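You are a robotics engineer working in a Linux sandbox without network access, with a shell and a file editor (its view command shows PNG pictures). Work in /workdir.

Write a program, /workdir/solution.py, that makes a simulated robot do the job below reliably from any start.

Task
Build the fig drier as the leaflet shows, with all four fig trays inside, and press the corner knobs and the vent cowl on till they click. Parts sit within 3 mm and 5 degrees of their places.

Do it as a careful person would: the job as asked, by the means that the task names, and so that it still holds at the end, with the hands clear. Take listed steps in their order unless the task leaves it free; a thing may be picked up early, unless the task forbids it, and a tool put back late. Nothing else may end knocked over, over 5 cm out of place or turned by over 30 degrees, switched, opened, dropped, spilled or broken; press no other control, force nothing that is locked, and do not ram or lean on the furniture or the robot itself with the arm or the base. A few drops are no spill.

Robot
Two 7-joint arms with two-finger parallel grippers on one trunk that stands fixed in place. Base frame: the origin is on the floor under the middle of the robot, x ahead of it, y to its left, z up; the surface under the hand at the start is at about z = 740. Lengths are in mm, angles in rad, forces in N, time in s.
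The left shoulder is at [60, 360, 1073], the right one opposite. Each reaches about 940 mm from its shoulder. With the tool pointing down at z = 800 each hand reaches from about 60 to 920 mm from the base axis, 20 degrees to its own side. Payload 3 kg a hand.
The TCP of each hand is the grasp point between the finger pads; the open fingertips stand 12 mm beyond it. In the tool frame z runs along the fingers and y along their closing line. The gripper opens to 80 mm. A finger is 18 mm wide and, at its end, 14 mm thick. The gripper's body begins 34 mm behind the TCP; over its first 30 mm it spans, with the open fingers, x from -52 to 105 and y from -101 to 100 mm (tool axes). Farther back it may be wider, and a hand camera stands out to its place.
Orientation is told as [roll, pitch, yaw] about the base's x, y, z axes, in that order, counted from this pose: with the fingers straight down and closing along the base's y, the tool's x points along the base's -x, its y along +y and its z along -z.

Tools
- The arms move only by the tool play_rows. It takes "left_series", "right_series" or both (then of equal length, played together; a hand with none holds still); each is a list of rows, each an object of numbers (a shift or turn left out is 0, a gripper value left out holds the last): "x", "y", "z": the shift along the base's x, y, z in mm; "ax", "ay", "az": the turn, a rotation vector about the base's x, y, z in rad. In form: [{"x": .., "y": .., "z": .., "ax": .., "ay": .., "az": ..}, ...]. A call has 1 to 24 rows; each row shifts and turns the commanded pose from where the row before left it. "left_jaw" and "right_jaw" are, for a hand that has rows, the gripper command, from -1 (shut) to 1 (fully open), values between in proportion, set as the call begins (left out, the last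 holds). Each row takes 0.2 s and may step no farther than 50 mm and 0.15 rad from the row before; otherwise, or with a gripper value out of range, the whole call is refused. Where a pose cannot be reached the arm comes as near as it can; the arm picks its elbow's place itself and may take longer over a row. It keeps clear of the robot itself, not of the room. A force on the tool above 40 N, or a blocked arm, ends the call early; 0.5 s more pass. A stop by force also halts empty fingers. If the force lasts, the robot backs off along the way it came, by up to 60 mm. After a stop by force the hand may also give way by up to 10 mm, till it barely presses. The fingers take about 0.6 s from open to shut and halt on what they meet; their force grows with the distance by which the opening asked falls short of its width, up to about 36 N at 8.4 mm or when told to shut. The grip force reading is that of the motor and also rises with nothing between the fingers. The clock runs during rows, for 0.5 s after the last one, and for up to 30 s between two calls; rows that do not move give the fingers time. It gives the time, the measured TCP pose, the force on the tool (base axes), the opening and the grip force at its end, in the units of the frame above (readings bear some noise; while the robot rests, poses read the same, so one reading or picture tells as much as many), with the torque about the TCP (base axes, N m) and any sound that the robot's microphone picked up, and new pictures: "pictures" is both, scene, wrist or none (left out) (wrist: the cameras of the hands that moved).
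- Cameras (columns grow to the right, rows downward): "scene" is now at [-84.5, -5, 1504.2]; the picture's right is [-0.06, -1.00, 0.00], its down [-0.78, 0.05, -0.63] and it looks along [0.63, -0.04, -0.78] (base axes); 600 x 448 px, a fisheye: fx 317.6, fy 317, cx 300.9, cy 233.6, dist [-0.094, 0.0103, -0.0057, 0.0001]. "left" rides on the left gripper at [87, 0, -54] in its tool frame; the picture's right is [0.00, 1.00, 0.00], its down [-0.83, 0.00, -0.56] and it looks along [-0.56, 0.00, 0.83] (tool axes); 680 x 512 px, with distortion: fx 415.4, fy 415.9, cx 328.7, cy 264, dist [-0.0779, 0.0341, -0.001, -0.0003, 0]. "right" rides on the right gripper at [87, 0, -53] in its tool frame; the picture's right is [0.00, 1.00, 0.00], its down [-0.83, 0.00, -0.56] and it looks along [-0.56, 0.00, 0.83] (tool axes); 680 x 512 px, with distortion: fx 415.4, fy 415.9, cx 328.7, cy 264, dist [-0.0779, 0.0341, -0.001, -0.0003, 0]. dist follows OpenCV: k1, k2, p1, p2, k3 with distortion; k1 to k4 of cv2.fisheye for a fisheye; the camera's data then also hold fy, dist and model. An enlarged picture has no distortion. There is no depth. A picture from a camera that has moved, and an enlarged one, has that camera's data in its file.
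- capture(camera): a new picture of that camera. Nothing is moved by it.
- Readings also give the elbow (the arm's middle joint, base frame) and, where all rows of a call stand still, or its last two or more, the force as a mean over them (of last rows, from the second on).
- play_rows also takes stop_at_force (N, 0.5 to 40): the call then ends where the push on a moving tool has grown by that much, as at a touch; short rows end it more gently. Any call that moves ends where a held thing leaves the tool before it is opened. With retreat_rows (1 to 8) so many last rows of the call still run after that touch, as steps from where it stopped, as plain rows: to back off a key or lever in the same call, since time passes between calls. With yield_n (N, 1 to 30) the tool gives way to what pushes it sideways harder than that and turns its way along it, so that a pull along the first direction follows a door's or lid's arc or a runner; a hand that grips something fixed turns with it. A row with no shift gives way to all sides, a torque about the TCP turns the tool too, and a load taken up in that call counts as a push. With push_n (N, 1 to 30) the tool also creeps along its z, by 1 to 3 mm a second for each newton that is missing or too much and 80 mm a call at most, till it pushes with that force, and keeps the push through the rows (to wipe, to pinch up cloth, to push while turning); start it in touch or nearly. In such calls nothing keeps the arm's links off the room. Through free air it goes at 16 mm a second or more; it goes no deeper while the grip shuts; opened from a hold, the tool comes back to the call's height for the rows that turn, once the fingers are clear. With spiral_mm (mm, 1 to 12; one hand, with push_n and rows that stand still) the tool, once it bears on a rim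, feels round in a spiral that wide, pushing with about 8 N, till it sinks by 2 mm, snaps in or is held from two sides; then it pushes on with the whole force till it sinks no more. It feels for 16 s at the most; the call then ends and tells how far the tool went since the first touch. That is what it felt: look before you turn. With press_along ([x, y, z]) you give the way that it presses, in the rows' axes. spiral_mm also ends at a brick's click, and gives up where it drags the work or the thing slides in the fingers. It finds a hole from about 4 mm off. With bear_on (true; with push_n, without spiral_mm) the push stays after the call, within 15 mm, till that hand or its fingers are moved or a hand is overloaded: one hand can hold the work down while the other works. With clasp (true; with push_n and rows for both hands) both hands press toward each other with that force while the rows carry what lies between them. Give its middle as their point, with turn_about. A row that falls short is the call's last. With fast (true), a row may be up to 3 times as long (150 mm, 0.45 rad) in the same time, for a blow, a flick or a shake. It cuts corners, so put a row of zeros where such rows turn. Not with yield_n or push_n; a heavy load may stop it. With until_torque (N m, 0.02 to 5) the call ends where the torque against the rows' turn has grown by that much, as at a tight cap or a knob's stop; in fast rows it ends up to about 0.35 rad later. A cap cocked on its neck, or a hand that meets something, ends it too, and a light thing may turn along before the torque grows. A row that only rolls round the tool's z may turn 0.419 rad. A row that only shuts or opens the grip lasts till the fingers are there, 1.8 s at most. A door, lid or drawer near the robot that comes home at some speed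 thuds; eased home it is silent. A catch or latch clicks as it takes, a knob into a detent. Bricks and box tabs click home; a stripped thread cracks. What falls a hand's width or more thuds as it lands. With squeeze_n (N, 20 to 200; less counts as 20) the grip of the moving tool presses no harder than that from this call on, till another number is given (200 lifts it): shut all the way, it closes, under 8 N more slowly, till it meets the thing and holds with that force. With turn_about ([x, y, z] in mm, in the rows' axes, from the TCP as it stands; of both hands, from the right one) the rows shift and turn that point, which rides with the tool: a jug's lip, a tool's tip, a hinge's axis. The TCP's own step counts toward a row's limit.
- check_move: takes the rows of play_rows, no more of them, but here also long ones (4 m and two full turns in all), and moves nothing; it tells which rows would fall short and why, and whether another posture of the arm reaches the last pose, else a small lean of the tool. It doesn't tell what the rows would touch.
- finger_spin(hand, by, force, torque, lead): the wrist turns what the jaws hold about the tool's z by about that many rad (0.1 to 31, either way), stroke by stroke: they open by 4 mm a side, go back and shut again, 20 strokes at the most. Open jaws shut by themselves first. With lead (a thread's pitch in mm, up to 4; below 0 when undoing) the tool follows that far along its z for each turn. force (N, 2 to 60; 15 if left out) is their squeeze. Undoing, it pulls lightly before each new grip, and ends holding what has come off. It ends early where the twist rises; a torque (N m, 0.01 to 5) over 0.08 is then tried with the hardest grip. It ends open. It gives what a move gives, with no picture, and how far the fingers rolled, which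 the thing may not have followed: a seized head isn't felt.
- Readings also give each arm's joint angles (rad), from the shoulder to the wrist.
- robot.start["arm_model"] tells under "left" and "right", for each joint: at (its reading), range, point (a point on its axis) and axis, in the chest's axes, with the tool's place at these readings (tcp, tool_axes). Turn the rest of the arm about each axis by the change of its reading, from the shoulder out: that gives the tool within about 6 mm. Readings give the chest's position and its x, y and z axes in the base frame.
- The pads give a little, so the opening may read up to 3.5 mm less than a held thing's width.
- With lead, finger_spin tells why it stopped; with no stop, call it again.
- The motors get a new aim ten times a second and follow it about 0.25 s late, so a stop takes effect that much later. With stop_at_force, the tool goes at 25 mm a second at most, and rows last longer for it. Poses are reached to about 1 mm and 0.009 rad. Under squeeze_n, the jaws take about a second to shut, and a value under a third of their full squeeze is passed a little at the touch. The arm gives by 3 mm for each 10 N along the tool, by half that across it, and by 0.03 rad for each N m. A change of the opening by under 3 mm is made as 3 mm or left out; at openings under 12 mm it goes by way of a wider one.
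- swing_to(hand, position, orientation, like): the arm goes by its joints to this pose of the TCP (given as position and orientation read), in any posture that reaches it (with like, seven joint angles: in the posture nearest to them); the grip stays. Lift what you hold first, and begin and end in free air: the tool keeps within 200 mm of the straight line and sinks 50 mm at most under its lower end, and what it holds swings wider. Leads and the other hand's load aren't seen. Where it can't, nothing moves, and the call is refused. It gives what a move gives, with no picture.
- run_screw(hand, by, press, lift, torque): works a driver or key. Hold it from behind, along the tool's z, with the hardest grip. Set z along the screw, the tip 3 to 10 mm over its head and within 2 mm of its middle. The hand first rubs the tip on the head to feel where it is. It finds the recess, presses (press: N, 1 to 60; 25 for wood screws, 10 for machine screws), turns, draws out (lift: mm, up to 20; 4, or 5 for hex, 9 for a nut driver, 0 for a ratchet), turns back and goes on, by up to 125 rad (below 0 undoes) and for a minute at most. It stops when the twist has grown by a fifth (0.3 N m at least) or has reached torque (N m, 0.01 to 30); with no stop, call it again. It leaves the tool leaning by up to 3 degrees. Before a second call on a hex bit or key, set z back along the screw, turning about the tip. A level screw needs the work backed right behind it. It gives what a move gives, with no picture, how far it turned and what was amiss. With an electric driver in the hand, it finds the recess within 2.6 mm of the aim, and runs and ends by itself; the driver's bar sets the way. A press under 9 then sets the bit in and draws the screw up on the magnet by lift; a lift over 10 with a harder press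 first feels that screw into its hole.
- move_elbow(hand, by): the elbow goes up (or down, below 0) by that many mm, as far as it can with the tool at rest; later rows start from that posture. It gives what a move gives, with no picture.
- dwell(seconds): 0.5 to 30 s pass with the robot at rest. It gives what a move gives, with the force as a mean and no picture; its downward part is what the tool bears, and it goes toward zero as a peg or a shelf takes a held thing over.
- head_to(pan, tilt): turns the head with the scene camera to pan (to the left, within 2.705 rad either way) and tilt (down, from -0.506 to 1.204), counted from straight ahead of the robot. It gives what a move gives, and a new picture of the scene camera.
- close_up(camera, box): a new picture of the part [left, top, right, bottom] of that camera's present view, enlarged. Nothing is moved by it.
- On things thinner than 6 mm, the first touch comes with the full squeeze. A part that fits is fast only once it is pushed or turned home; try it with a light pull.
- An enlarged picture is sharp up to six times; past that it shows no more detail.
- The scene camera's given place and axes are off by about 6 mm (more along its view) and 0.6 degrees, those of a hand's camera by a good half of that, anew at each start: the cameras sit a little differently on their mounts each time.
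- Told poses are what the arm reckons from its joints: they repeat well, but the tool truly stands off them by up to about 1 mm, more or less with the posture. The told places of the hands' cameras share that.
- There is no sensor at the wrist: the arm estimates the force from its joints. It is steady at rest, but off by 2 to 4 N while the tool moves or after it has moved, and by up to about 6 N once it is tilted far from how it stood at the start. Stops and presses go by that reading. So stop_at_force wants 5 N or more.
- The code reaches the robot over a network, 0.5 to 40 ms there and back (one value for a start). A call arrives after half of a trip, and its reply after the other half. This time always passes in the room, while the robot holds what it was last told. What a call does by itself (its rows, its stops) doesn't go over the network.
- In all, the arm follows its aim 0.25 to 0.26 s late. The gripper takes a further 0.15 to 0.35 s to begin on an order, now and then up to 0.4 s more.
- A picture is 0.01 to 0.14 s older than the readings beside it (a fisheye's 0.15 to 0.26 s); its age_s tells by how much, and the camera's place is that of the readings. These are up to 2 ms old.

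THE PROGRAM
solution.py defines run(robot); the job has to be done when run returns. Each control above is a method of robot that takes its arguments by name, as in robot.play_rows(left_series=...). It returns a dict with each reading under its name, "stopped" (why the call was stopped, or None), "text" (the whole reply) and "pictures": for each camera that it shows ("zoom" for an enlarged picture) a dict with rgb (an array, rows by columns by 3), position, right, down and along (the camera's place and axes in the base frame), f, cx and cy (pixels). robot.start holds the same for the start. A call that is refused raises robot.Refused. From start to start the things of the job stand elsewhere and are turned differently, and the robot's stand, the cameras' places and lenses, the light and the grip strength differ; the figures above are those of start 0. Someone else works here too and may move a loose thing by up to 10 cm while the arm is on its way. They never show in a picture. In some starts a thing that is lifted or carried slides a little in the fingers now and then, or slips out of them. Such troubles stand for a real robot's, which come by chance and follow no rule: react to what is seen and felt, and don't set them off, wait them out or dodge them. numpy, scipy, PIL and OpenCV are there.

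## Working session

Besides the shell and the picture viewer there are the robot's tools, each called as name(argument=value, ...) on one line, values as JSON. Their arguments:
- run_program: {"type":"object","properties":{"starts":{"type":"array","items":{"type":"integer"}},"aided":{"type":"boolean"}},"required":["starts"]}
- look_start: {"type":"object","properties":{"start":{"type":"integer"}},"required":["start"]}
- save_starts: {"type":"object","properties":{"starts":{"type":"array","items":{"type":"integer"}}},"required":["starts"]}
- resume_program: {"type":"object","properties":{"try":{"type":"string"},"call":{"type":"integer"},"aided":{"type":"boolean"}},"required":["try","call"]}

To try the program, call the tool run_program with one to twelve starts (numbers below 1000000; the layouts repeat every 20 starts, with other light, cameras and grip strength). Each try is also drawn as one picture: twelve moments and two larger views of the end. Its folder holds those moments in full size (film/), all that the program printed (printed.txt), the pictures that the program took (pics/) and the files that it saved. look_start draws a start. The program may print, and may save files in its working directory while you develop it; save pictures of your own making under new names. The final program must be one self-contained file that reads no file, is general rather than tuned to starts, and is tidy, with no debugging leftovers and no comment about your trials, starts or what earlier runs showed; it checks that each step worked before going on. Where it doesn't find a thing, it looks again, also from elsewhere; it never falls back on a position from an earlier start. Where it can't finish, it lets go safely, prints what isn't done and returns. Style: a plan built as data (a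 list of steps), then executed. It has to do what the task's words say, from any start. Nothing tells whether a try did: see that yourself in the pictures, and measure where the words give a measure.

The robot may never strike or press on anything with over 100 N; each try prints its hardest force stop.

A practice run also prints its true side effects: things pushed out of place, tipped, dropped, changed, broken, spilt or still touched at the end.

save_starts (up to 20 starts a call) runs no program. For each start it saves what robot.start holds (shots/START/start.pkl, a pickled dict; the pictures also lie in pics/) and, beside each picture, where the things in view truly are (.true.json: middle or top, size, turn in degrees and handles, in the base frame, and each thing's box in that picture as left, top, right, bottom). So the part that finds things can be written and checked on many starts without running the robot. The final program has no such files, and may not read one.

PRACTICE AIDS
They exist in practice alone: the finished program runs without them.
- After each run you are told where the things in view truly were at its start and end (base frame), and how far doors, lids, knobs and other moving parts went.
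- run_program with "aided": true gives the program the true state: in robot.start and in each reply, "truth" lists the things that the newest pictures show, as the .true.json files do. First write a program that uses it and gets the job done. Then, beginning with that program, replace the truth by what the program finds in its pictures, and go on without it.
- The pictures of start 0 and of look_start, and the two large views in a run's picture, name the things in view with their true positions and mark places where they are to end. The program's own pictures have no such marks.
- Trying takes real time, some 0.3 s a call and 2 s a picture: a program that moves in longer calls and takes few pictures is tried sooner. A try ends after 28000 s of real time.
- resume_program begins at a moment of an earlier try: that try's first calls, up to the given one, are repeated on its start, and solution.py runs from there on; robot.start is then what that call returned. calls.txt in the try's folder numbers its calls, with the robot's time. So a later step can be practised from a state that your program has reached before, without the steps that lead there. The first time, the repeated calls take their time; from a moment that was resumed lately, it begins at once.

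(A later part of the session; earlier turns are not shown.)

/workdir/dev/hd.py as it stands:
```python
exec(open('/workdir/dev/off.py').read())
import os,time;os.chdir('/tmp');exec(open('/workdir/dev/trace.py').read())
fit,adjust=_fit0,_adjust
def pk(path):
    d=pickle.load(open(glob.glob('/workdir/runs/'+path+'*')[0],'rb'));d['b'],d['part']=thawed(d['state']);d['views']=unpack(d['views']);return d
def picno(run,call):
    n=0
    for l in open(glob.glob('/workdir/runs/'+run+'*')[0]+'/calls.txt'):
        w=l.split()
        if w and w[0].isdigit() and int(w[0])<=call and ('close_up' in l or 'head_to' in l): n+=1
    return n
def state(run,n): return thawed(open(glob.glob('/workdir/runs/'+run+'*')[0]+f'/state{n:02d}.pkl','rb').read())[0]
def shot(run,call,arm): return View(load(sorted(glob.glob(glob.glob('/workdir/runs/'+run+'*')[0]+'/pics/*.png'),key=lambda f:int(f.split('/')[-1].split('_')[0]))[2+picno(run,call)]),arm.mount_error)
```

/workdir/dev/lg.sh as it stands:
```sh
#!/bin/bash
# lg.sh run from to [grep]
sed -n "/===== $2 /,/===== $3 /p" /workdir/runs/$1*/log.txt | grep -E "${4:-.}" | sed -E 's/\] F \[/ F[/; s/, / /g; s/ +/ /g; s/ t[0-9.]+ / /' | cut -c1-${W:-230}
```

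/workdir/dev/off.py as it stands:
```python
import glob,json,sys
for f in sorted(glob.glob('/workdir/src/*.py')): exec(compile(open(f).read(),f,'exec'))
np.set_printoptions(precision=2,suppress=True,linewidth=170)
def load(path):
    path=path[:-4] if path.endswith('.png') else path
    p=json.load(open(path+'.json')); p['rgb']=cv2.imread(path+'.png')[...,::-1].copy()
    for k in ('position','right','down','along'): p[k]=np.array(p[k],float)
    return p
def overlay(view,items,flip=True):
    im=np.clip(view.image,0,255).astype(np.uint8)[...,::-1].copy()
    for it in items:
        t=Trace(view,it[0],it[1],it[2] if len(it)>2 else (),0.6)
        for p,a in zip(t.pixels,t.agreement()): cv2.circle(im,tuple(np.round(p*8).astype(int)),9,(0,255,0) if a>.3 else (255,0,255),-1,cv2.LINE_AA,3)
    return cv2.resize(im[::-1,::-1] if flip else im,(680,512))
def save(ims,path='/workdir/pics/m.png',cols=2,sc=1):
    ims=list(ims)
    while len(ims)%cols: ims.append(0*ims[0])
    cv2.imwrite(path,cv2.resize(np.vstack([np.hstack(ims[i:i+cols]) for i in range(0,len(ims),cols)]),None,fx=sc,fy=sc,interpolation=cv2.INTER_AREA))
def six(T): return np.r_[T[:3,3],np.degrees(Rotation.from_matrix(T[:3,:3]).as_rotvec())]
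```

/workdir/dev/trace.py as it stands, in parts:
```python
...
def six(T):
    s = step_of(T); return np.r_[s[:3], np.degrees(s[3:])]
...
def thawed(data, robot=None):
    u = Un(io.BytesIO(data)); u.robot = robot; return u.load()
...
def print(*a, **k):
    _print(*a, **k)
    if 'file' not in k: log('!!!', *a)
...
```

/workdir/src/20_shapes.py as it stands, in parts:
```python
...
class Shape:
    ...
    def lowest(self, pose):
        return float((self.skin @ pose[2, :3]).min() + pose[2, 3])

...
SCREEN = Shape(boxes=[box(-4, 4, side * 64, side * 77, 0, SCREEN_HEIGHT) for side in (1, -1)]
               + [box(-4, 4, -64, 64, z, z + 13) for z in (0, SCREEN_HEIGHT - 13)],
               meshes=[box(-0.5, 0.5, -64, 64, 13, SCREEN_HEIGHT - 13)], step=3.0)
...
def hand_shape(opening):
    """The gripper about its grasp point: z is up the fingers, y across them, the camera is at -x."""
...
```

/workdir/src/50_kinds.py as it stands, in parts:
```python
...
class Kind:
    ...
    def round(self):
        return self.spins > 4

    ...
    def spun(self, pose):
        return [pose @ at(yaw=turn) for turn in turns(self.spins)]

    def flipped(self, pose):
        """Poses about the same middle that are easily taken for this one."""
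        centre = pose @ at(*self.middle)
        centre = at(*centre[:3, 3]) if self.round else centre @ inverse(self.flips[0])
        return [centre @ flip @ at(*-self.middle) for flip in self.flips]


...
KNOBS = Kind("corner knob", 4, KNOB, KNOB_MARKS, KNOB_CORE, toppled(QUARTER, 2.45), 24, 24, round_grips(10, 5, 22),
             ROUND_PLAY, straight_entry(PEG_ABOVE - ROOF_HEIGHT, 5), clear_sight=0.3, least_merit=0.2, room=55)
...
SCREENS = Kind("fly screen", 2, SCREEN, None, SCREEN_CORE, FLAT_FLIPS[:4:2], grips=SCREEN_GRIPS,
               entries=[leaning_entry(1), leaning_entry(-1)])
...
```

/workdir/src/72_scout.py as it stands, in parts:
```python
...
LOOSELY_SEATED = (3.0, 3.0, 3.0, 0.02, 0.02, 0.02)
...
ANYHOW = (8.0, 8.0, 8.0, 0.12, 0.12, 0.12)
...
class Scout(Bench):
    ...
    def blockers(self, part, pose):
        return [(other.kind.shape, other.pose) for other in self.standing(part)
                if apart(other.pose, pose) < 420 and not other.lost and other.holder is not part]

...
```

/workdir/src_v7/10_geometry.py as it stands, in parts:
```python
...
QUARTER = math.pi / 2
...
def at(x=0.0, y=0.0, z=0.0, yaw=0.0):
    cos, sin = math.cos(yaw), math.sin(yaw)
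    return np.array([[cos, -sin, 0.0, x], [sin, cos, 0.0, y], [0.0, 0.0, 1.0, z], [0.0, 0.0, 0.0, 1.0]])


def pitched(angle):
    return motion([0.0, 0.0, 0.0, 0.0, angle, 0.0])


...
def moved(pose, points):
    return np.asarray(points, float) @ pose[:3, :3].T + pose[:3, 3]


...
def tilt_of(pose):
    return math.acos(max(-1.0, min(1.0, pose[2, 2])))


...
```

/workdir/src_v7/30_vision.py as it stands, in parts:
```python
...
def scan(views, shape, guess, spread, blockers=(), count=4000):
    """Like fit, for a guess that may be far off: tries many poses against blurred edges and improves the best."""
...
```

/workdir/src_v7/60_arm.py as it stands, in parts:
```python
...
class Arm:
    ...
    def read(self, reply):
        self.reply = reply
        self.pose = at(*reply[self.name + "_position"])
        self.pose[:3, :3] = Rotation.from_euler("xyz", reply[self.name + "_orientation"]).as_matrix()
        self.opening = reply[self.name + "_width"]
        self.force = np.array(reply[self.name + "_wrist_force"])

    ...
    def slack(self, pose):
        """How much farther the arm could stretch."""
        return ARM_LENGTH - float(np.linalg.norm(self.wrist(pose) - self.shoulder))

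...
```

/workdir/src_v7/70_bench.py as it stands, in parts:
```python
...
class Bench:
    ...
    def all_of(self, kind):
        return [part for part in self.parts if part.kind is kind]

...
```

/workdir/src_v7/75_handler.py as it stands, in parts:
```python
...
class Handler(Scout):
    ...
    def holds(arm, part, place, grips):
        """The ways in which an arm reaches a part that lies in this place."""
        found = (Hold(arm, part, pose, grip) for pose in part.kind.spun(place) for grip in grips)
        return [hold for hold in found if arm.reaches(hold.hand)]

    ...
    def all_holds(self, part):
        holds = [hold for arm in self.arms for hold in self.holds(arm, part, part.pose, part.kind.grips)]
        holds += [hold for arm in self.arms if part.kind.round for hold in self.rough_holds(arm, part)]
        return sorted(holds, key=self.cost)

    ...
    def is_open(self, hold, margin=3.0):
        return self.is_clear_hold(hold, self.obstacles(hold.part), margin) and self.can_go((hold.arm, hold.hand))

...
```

View /workdir/runs/041_start40/film.png

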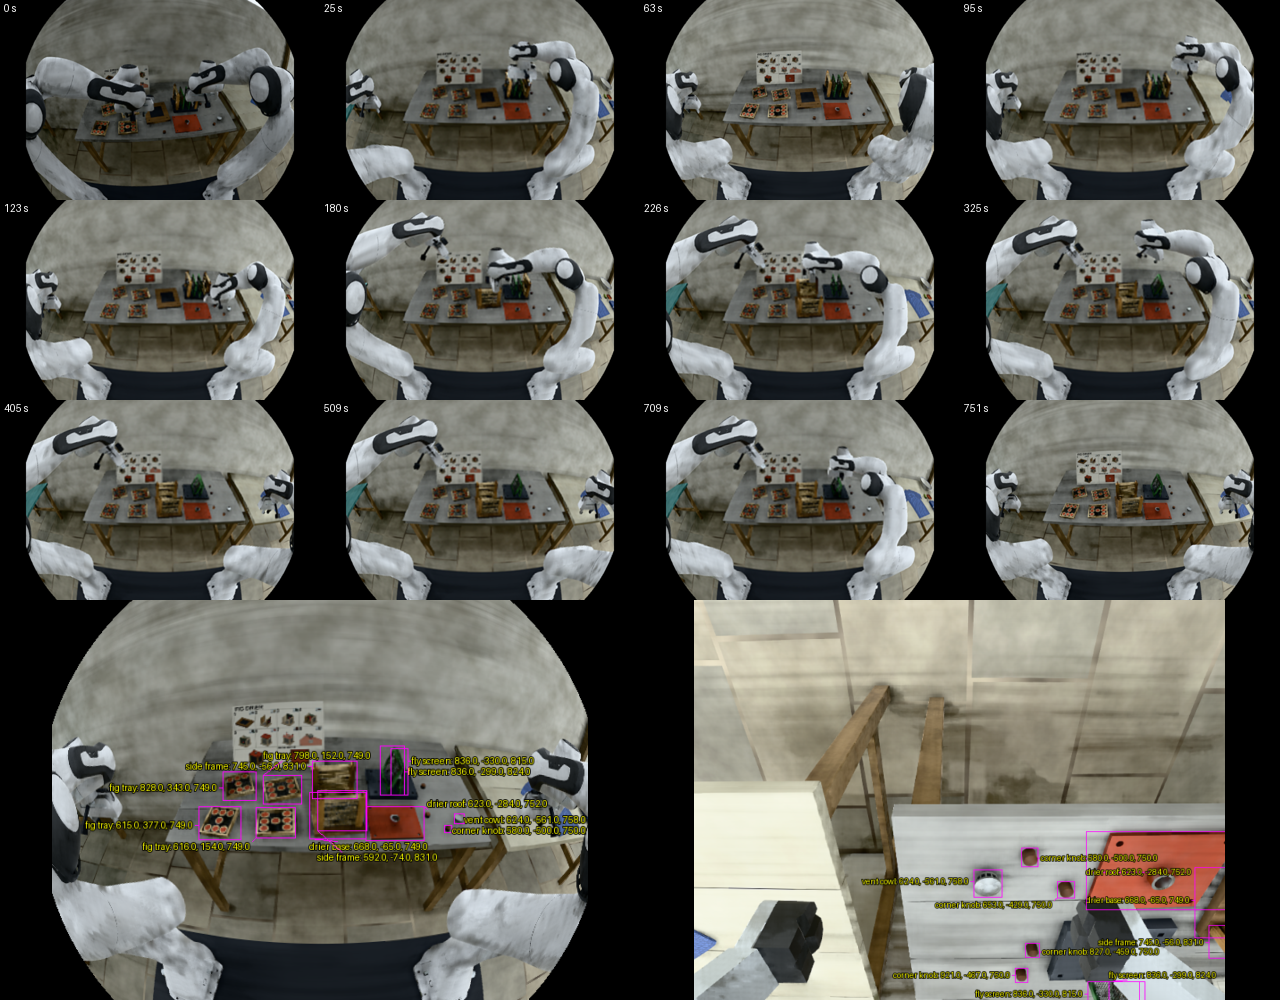

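```bash
cd /workdir; cat > dev/i5.py <<'E'
exec(open('/workdir/dev/hd.py').read())
ims=[]
for name in ('041_start40/insp0185','041_start40/insp0210'):
    d=pk(name); b,part=d['b'],d['part']
    g=at(836,-306,824,QUARTER)@pitched(np.radians(-22.5))@at(z=-70); bl=b.blockers(part,g)
    pose,q=fit(d['views'],SCREEN,g,LOOSELY_SEATED,bl)
    print(name,'true',q,moved(pose,SCREENS.middle),np.degrees(tilt_of(pose)),'guess mid',moved(d['guess'],SCREENS.middle),np.degrees(tilt_of(d['guess'])))
    for s in SCREENS.flipped(d['guess']):
        p,q2=scan(d['views'],SCREEN,s,ANYHOW,bl); print('   ',round(q2,3),moved(p,SCREENS.middle),np.degrees(tilt_of(p)))
        for s2 in SCREENS.flipped(p):
            p2,q3=scan(d['views'],SCREEN,s2,ANYHOW,bl); print('       ',round(q3,3),moved(p2,SCREENS.middle),np.degrees(tilt_of(p2)))
    ims+=[overlay(v,[(SCREEN,pose,bl)]) for v in d['views']]
save(ims[:3],cols=3,sc=0.9)
E
OMP_NUM_THREADS=1 python3 dev/i5.py; dev/lg.sh 041_start44 19 20 | grep -v "cross<\|set_jaws" | cut -c1-200 | head -30
```

```text
041_start40/insp0185 true 0.6553109884262085 [ 836.6  -305.81  822.51] 22.963286664657005 guess mid [ 837.56 -309.65  827.87] 28.09592520253354
    0.658 [ 836.6  -305.81  822.49] 22.97893354922921
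        0.655 [ 836.6  -305.81  822.53] 22.934901960577783
        0.684 [ 829.59 -302.87  816.03] 89.84603703315786
    0.469 [ 842.76 -306.96  828.17] 89.57077608484023
        0.673 [ 843.31 -303.01  815.96] 89.9892342344708
        0.657 [ 836.6  -305.81  822.5 ] 157.03550670454092
041_start40/insp0210 true 0.6808887720108032 [ 837.5  -304.88  823.21] 21.96272032767149 guess mid [ 835.47 -307.83  830.53] 154.3795102256498
    0.681 [ 837.51 -304.88  823.21] 158.04107062516854
        0.683 [ 837.51 -304.88  823.21] 158.04255762871537
        0.703 [ 844.45 -302.44  816.6 ] 89.78434425195084
    0.688 [ 830.5  -302.08  816.7 ] 89.96729910734184
        0.689 [ 830.5  -302.08  816.7 ] 89.96622668072075
        0.683 [ 837.51 -304.88  823.21] 21.955709402156568
541 ===== 19 press corner knob 4 on till it clicks 757s
544 fit candidates<visit KNOB q=0.60 [887.6 -521.9 740.2 -0.0 0.0 166.4] d [0.7 -0.5 -0.2 0.0 0.0 0.0] true [887.0 -523.0] z740.0 yaw-66.0 tilt0
547 grip right corner knob 18 tilt 0.30
548 fit sight<close_on KNOB q=0.13 [890.4 -522.0 740.2 -0.0 0.0 -13.2] d [2.7 0.6 0.0 -0.0 0.0 0.0] true [906.0 -569.0] z740.0 yaw-45.0 tilt0
549 close_on<close_on r 3 [-13.2 3.1 42.9] -> [862.1 -516.0 833.3] [-0.002 -0.303 -0.227 F[-0.7 1.7 0.1] w 41.8 
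549 !!! press corner knob 4 on till it clicks: the corner knob is not where it was
552 fit candidates<visit KNOB q=0.56 [920.6 -597.2 740.3 0.0 -0.0 147.7] d [0.3 -0.2 -0.2 -0.0 -0.0 0.0] true [919.0 -598.0] z740.0 yaw-44.0 tilt0
552 !!! press corner knob 4 on till it clicks: no corner knob can be reached
556 views recover 2 from call 552 [920.6 -597.2 790.4]
560 views inspect 2 from call 556 [920.6 -596.2 749.0]
560 !!! inspect corner knob True q [75.3 73.6 73.2 73.0] mid [920.8 -597.4 745.8] tilt 0 true [919.0 -598.0] z740.0 yaw-44.0 tilt0 10s
562 !!! press corner knob 4 on till it clicks: no corner knob can be reached
567 views recover 2 from call 562 [920.8 -597.4 790.4]
571 views inspect 2 from call 567 [919.8 -597.9 749.0]
571 !!! inspect corner knob True q [75.4 73.7 73.4 72.7] mid [920.9 -597.0 750.0] tilt 0 true [919.0 -598.0] z740.0 yaw-44.0 tilt0 10s
573 move_elbow r [330.0 -621.2 1049.4] [42.0 -264.0 1384.9] [-1.108 -0.536 0.326 2.632 0.194 1.031 -0.925] 
574 !!! press corner knob 4 on till it clicks: no corner knob can be reached
579 views recover 2 from call 574 [920.9 -597.0 790.4]
583 views inspect 2 from call 579 [920.0 -596.5 749.1]
583 !!! inspect corner knob True q [63.0 62.7 62.4 62.2] mid [921.5 -597.5 744.8] tilt 1 true [919.0 -598.0] z740.0 yaw-44.0 tilt0 10s
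585 move_elbow r [329.9 -620.6 1049.8] [23.2 -281.1 1387.9] [-0.958 -0.517 0.182 2.634 0.112 1.026 -0.857] 
586 !!! press corner knob 4 on till it clicks: no corner knob can be reached
591 views recover 2 from call 586 [921.5 -597.5 790.4]
595 views inspect 2 from call 591 [921.7 -596.0 749.0]
595 !!! inspect corner knob True q [74.9 74.7 74.5 74.2] mid [921.0 -597.1 749.5] tilt 0 true [919.0 -598.0] z740.0 yaw-44.0 tilt0 10s
597 !!! press corner knob 4 on till it clicks: no corner knob can be reached
602 views recover 2 from call 597 [921.0 -597.1 790.4]
603 travel<views_around r 2 [ 0.6 1. -42.5] -> [846.5 -493.9 1021.5] [-0.004 -0.197 -0.951 F[-0.2 -0.8 2.3] w 79.6 
606 views inspect 2 from call 602 [921.0 -596.6 748.4]
606 !!! inspect corner knob True q [77.3 75.8 74.7 74.6] mid [920.7 -597.3 750.1] tilt 1 true [919.0 -598.0] z740.0 yaw-44.0 tilt0 9s
```

```bash
cd /workdir; ls runs/041_start44 | grep found | head -3; cat > dev/i6.py <<'E'
exec(open('/workdir/dev/hd.py').read())
b=thawed(open(sorted(glob.glob('/workdir/runs/041_start44/found*.pkl'))[-1],'rb').read())[0]
b.can_go=lambda *a:True
part=[p for p in b.all_of(KNOBS) if p.holder is None][0]
print(six(part.pose),b.known_area,part.stray)
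H=b.all_holds(part); print(len(H))
for h in H[:12]: print(h.arm.name,h.grip.rough is not None,round(tilt_of(h.hand),2),round(h.arm.slack(h.hand)),b.is_open(h),b.is_open(h,1.0),round(hand_shape(h.grip.opening).lowest(h.hand)-b.table_z,1))
for lean in (0.3,0.45,0.6,0.75,0.9):
  g=[g for g in KNOBS.grips if abs(tilt_of(g.pose)-lean)<.01]
  print(lean,[(round(max(b.right.slack(p@x.pose) for p in KNOBS.spun(part.pose))),round(hand_shape(x.opening).lowest(x.pose),1),len(b.holds(b.right,part,part.pose,[x]))) for x in g])
E
python3 dev/i6.py; grep -c check_move runs/041_start44/calls.txt
```

```text
found0183.pkl
found0359.pkl
found0562.pkl
[ 920.4  -596.86  740.45   -0.17   -0.16  -13.17] [[ 518.13 -680.7 ]
 [ 925.82  589.29]] True
0
0.3 [(-38, 2.4, 0), (-38, 2.4, 0)]
0.45 [(-18, 2.2, 0), (-18, 2.2, 0)]
0.6 [(-3, -12.6, 0), (-3, 2.0, 0)]
0.75 [(4, -29.0, 0), (4, 1.3, 0)]
0.9 [(6, -44.6, 0), (6, -3.1, 0)]
4
```

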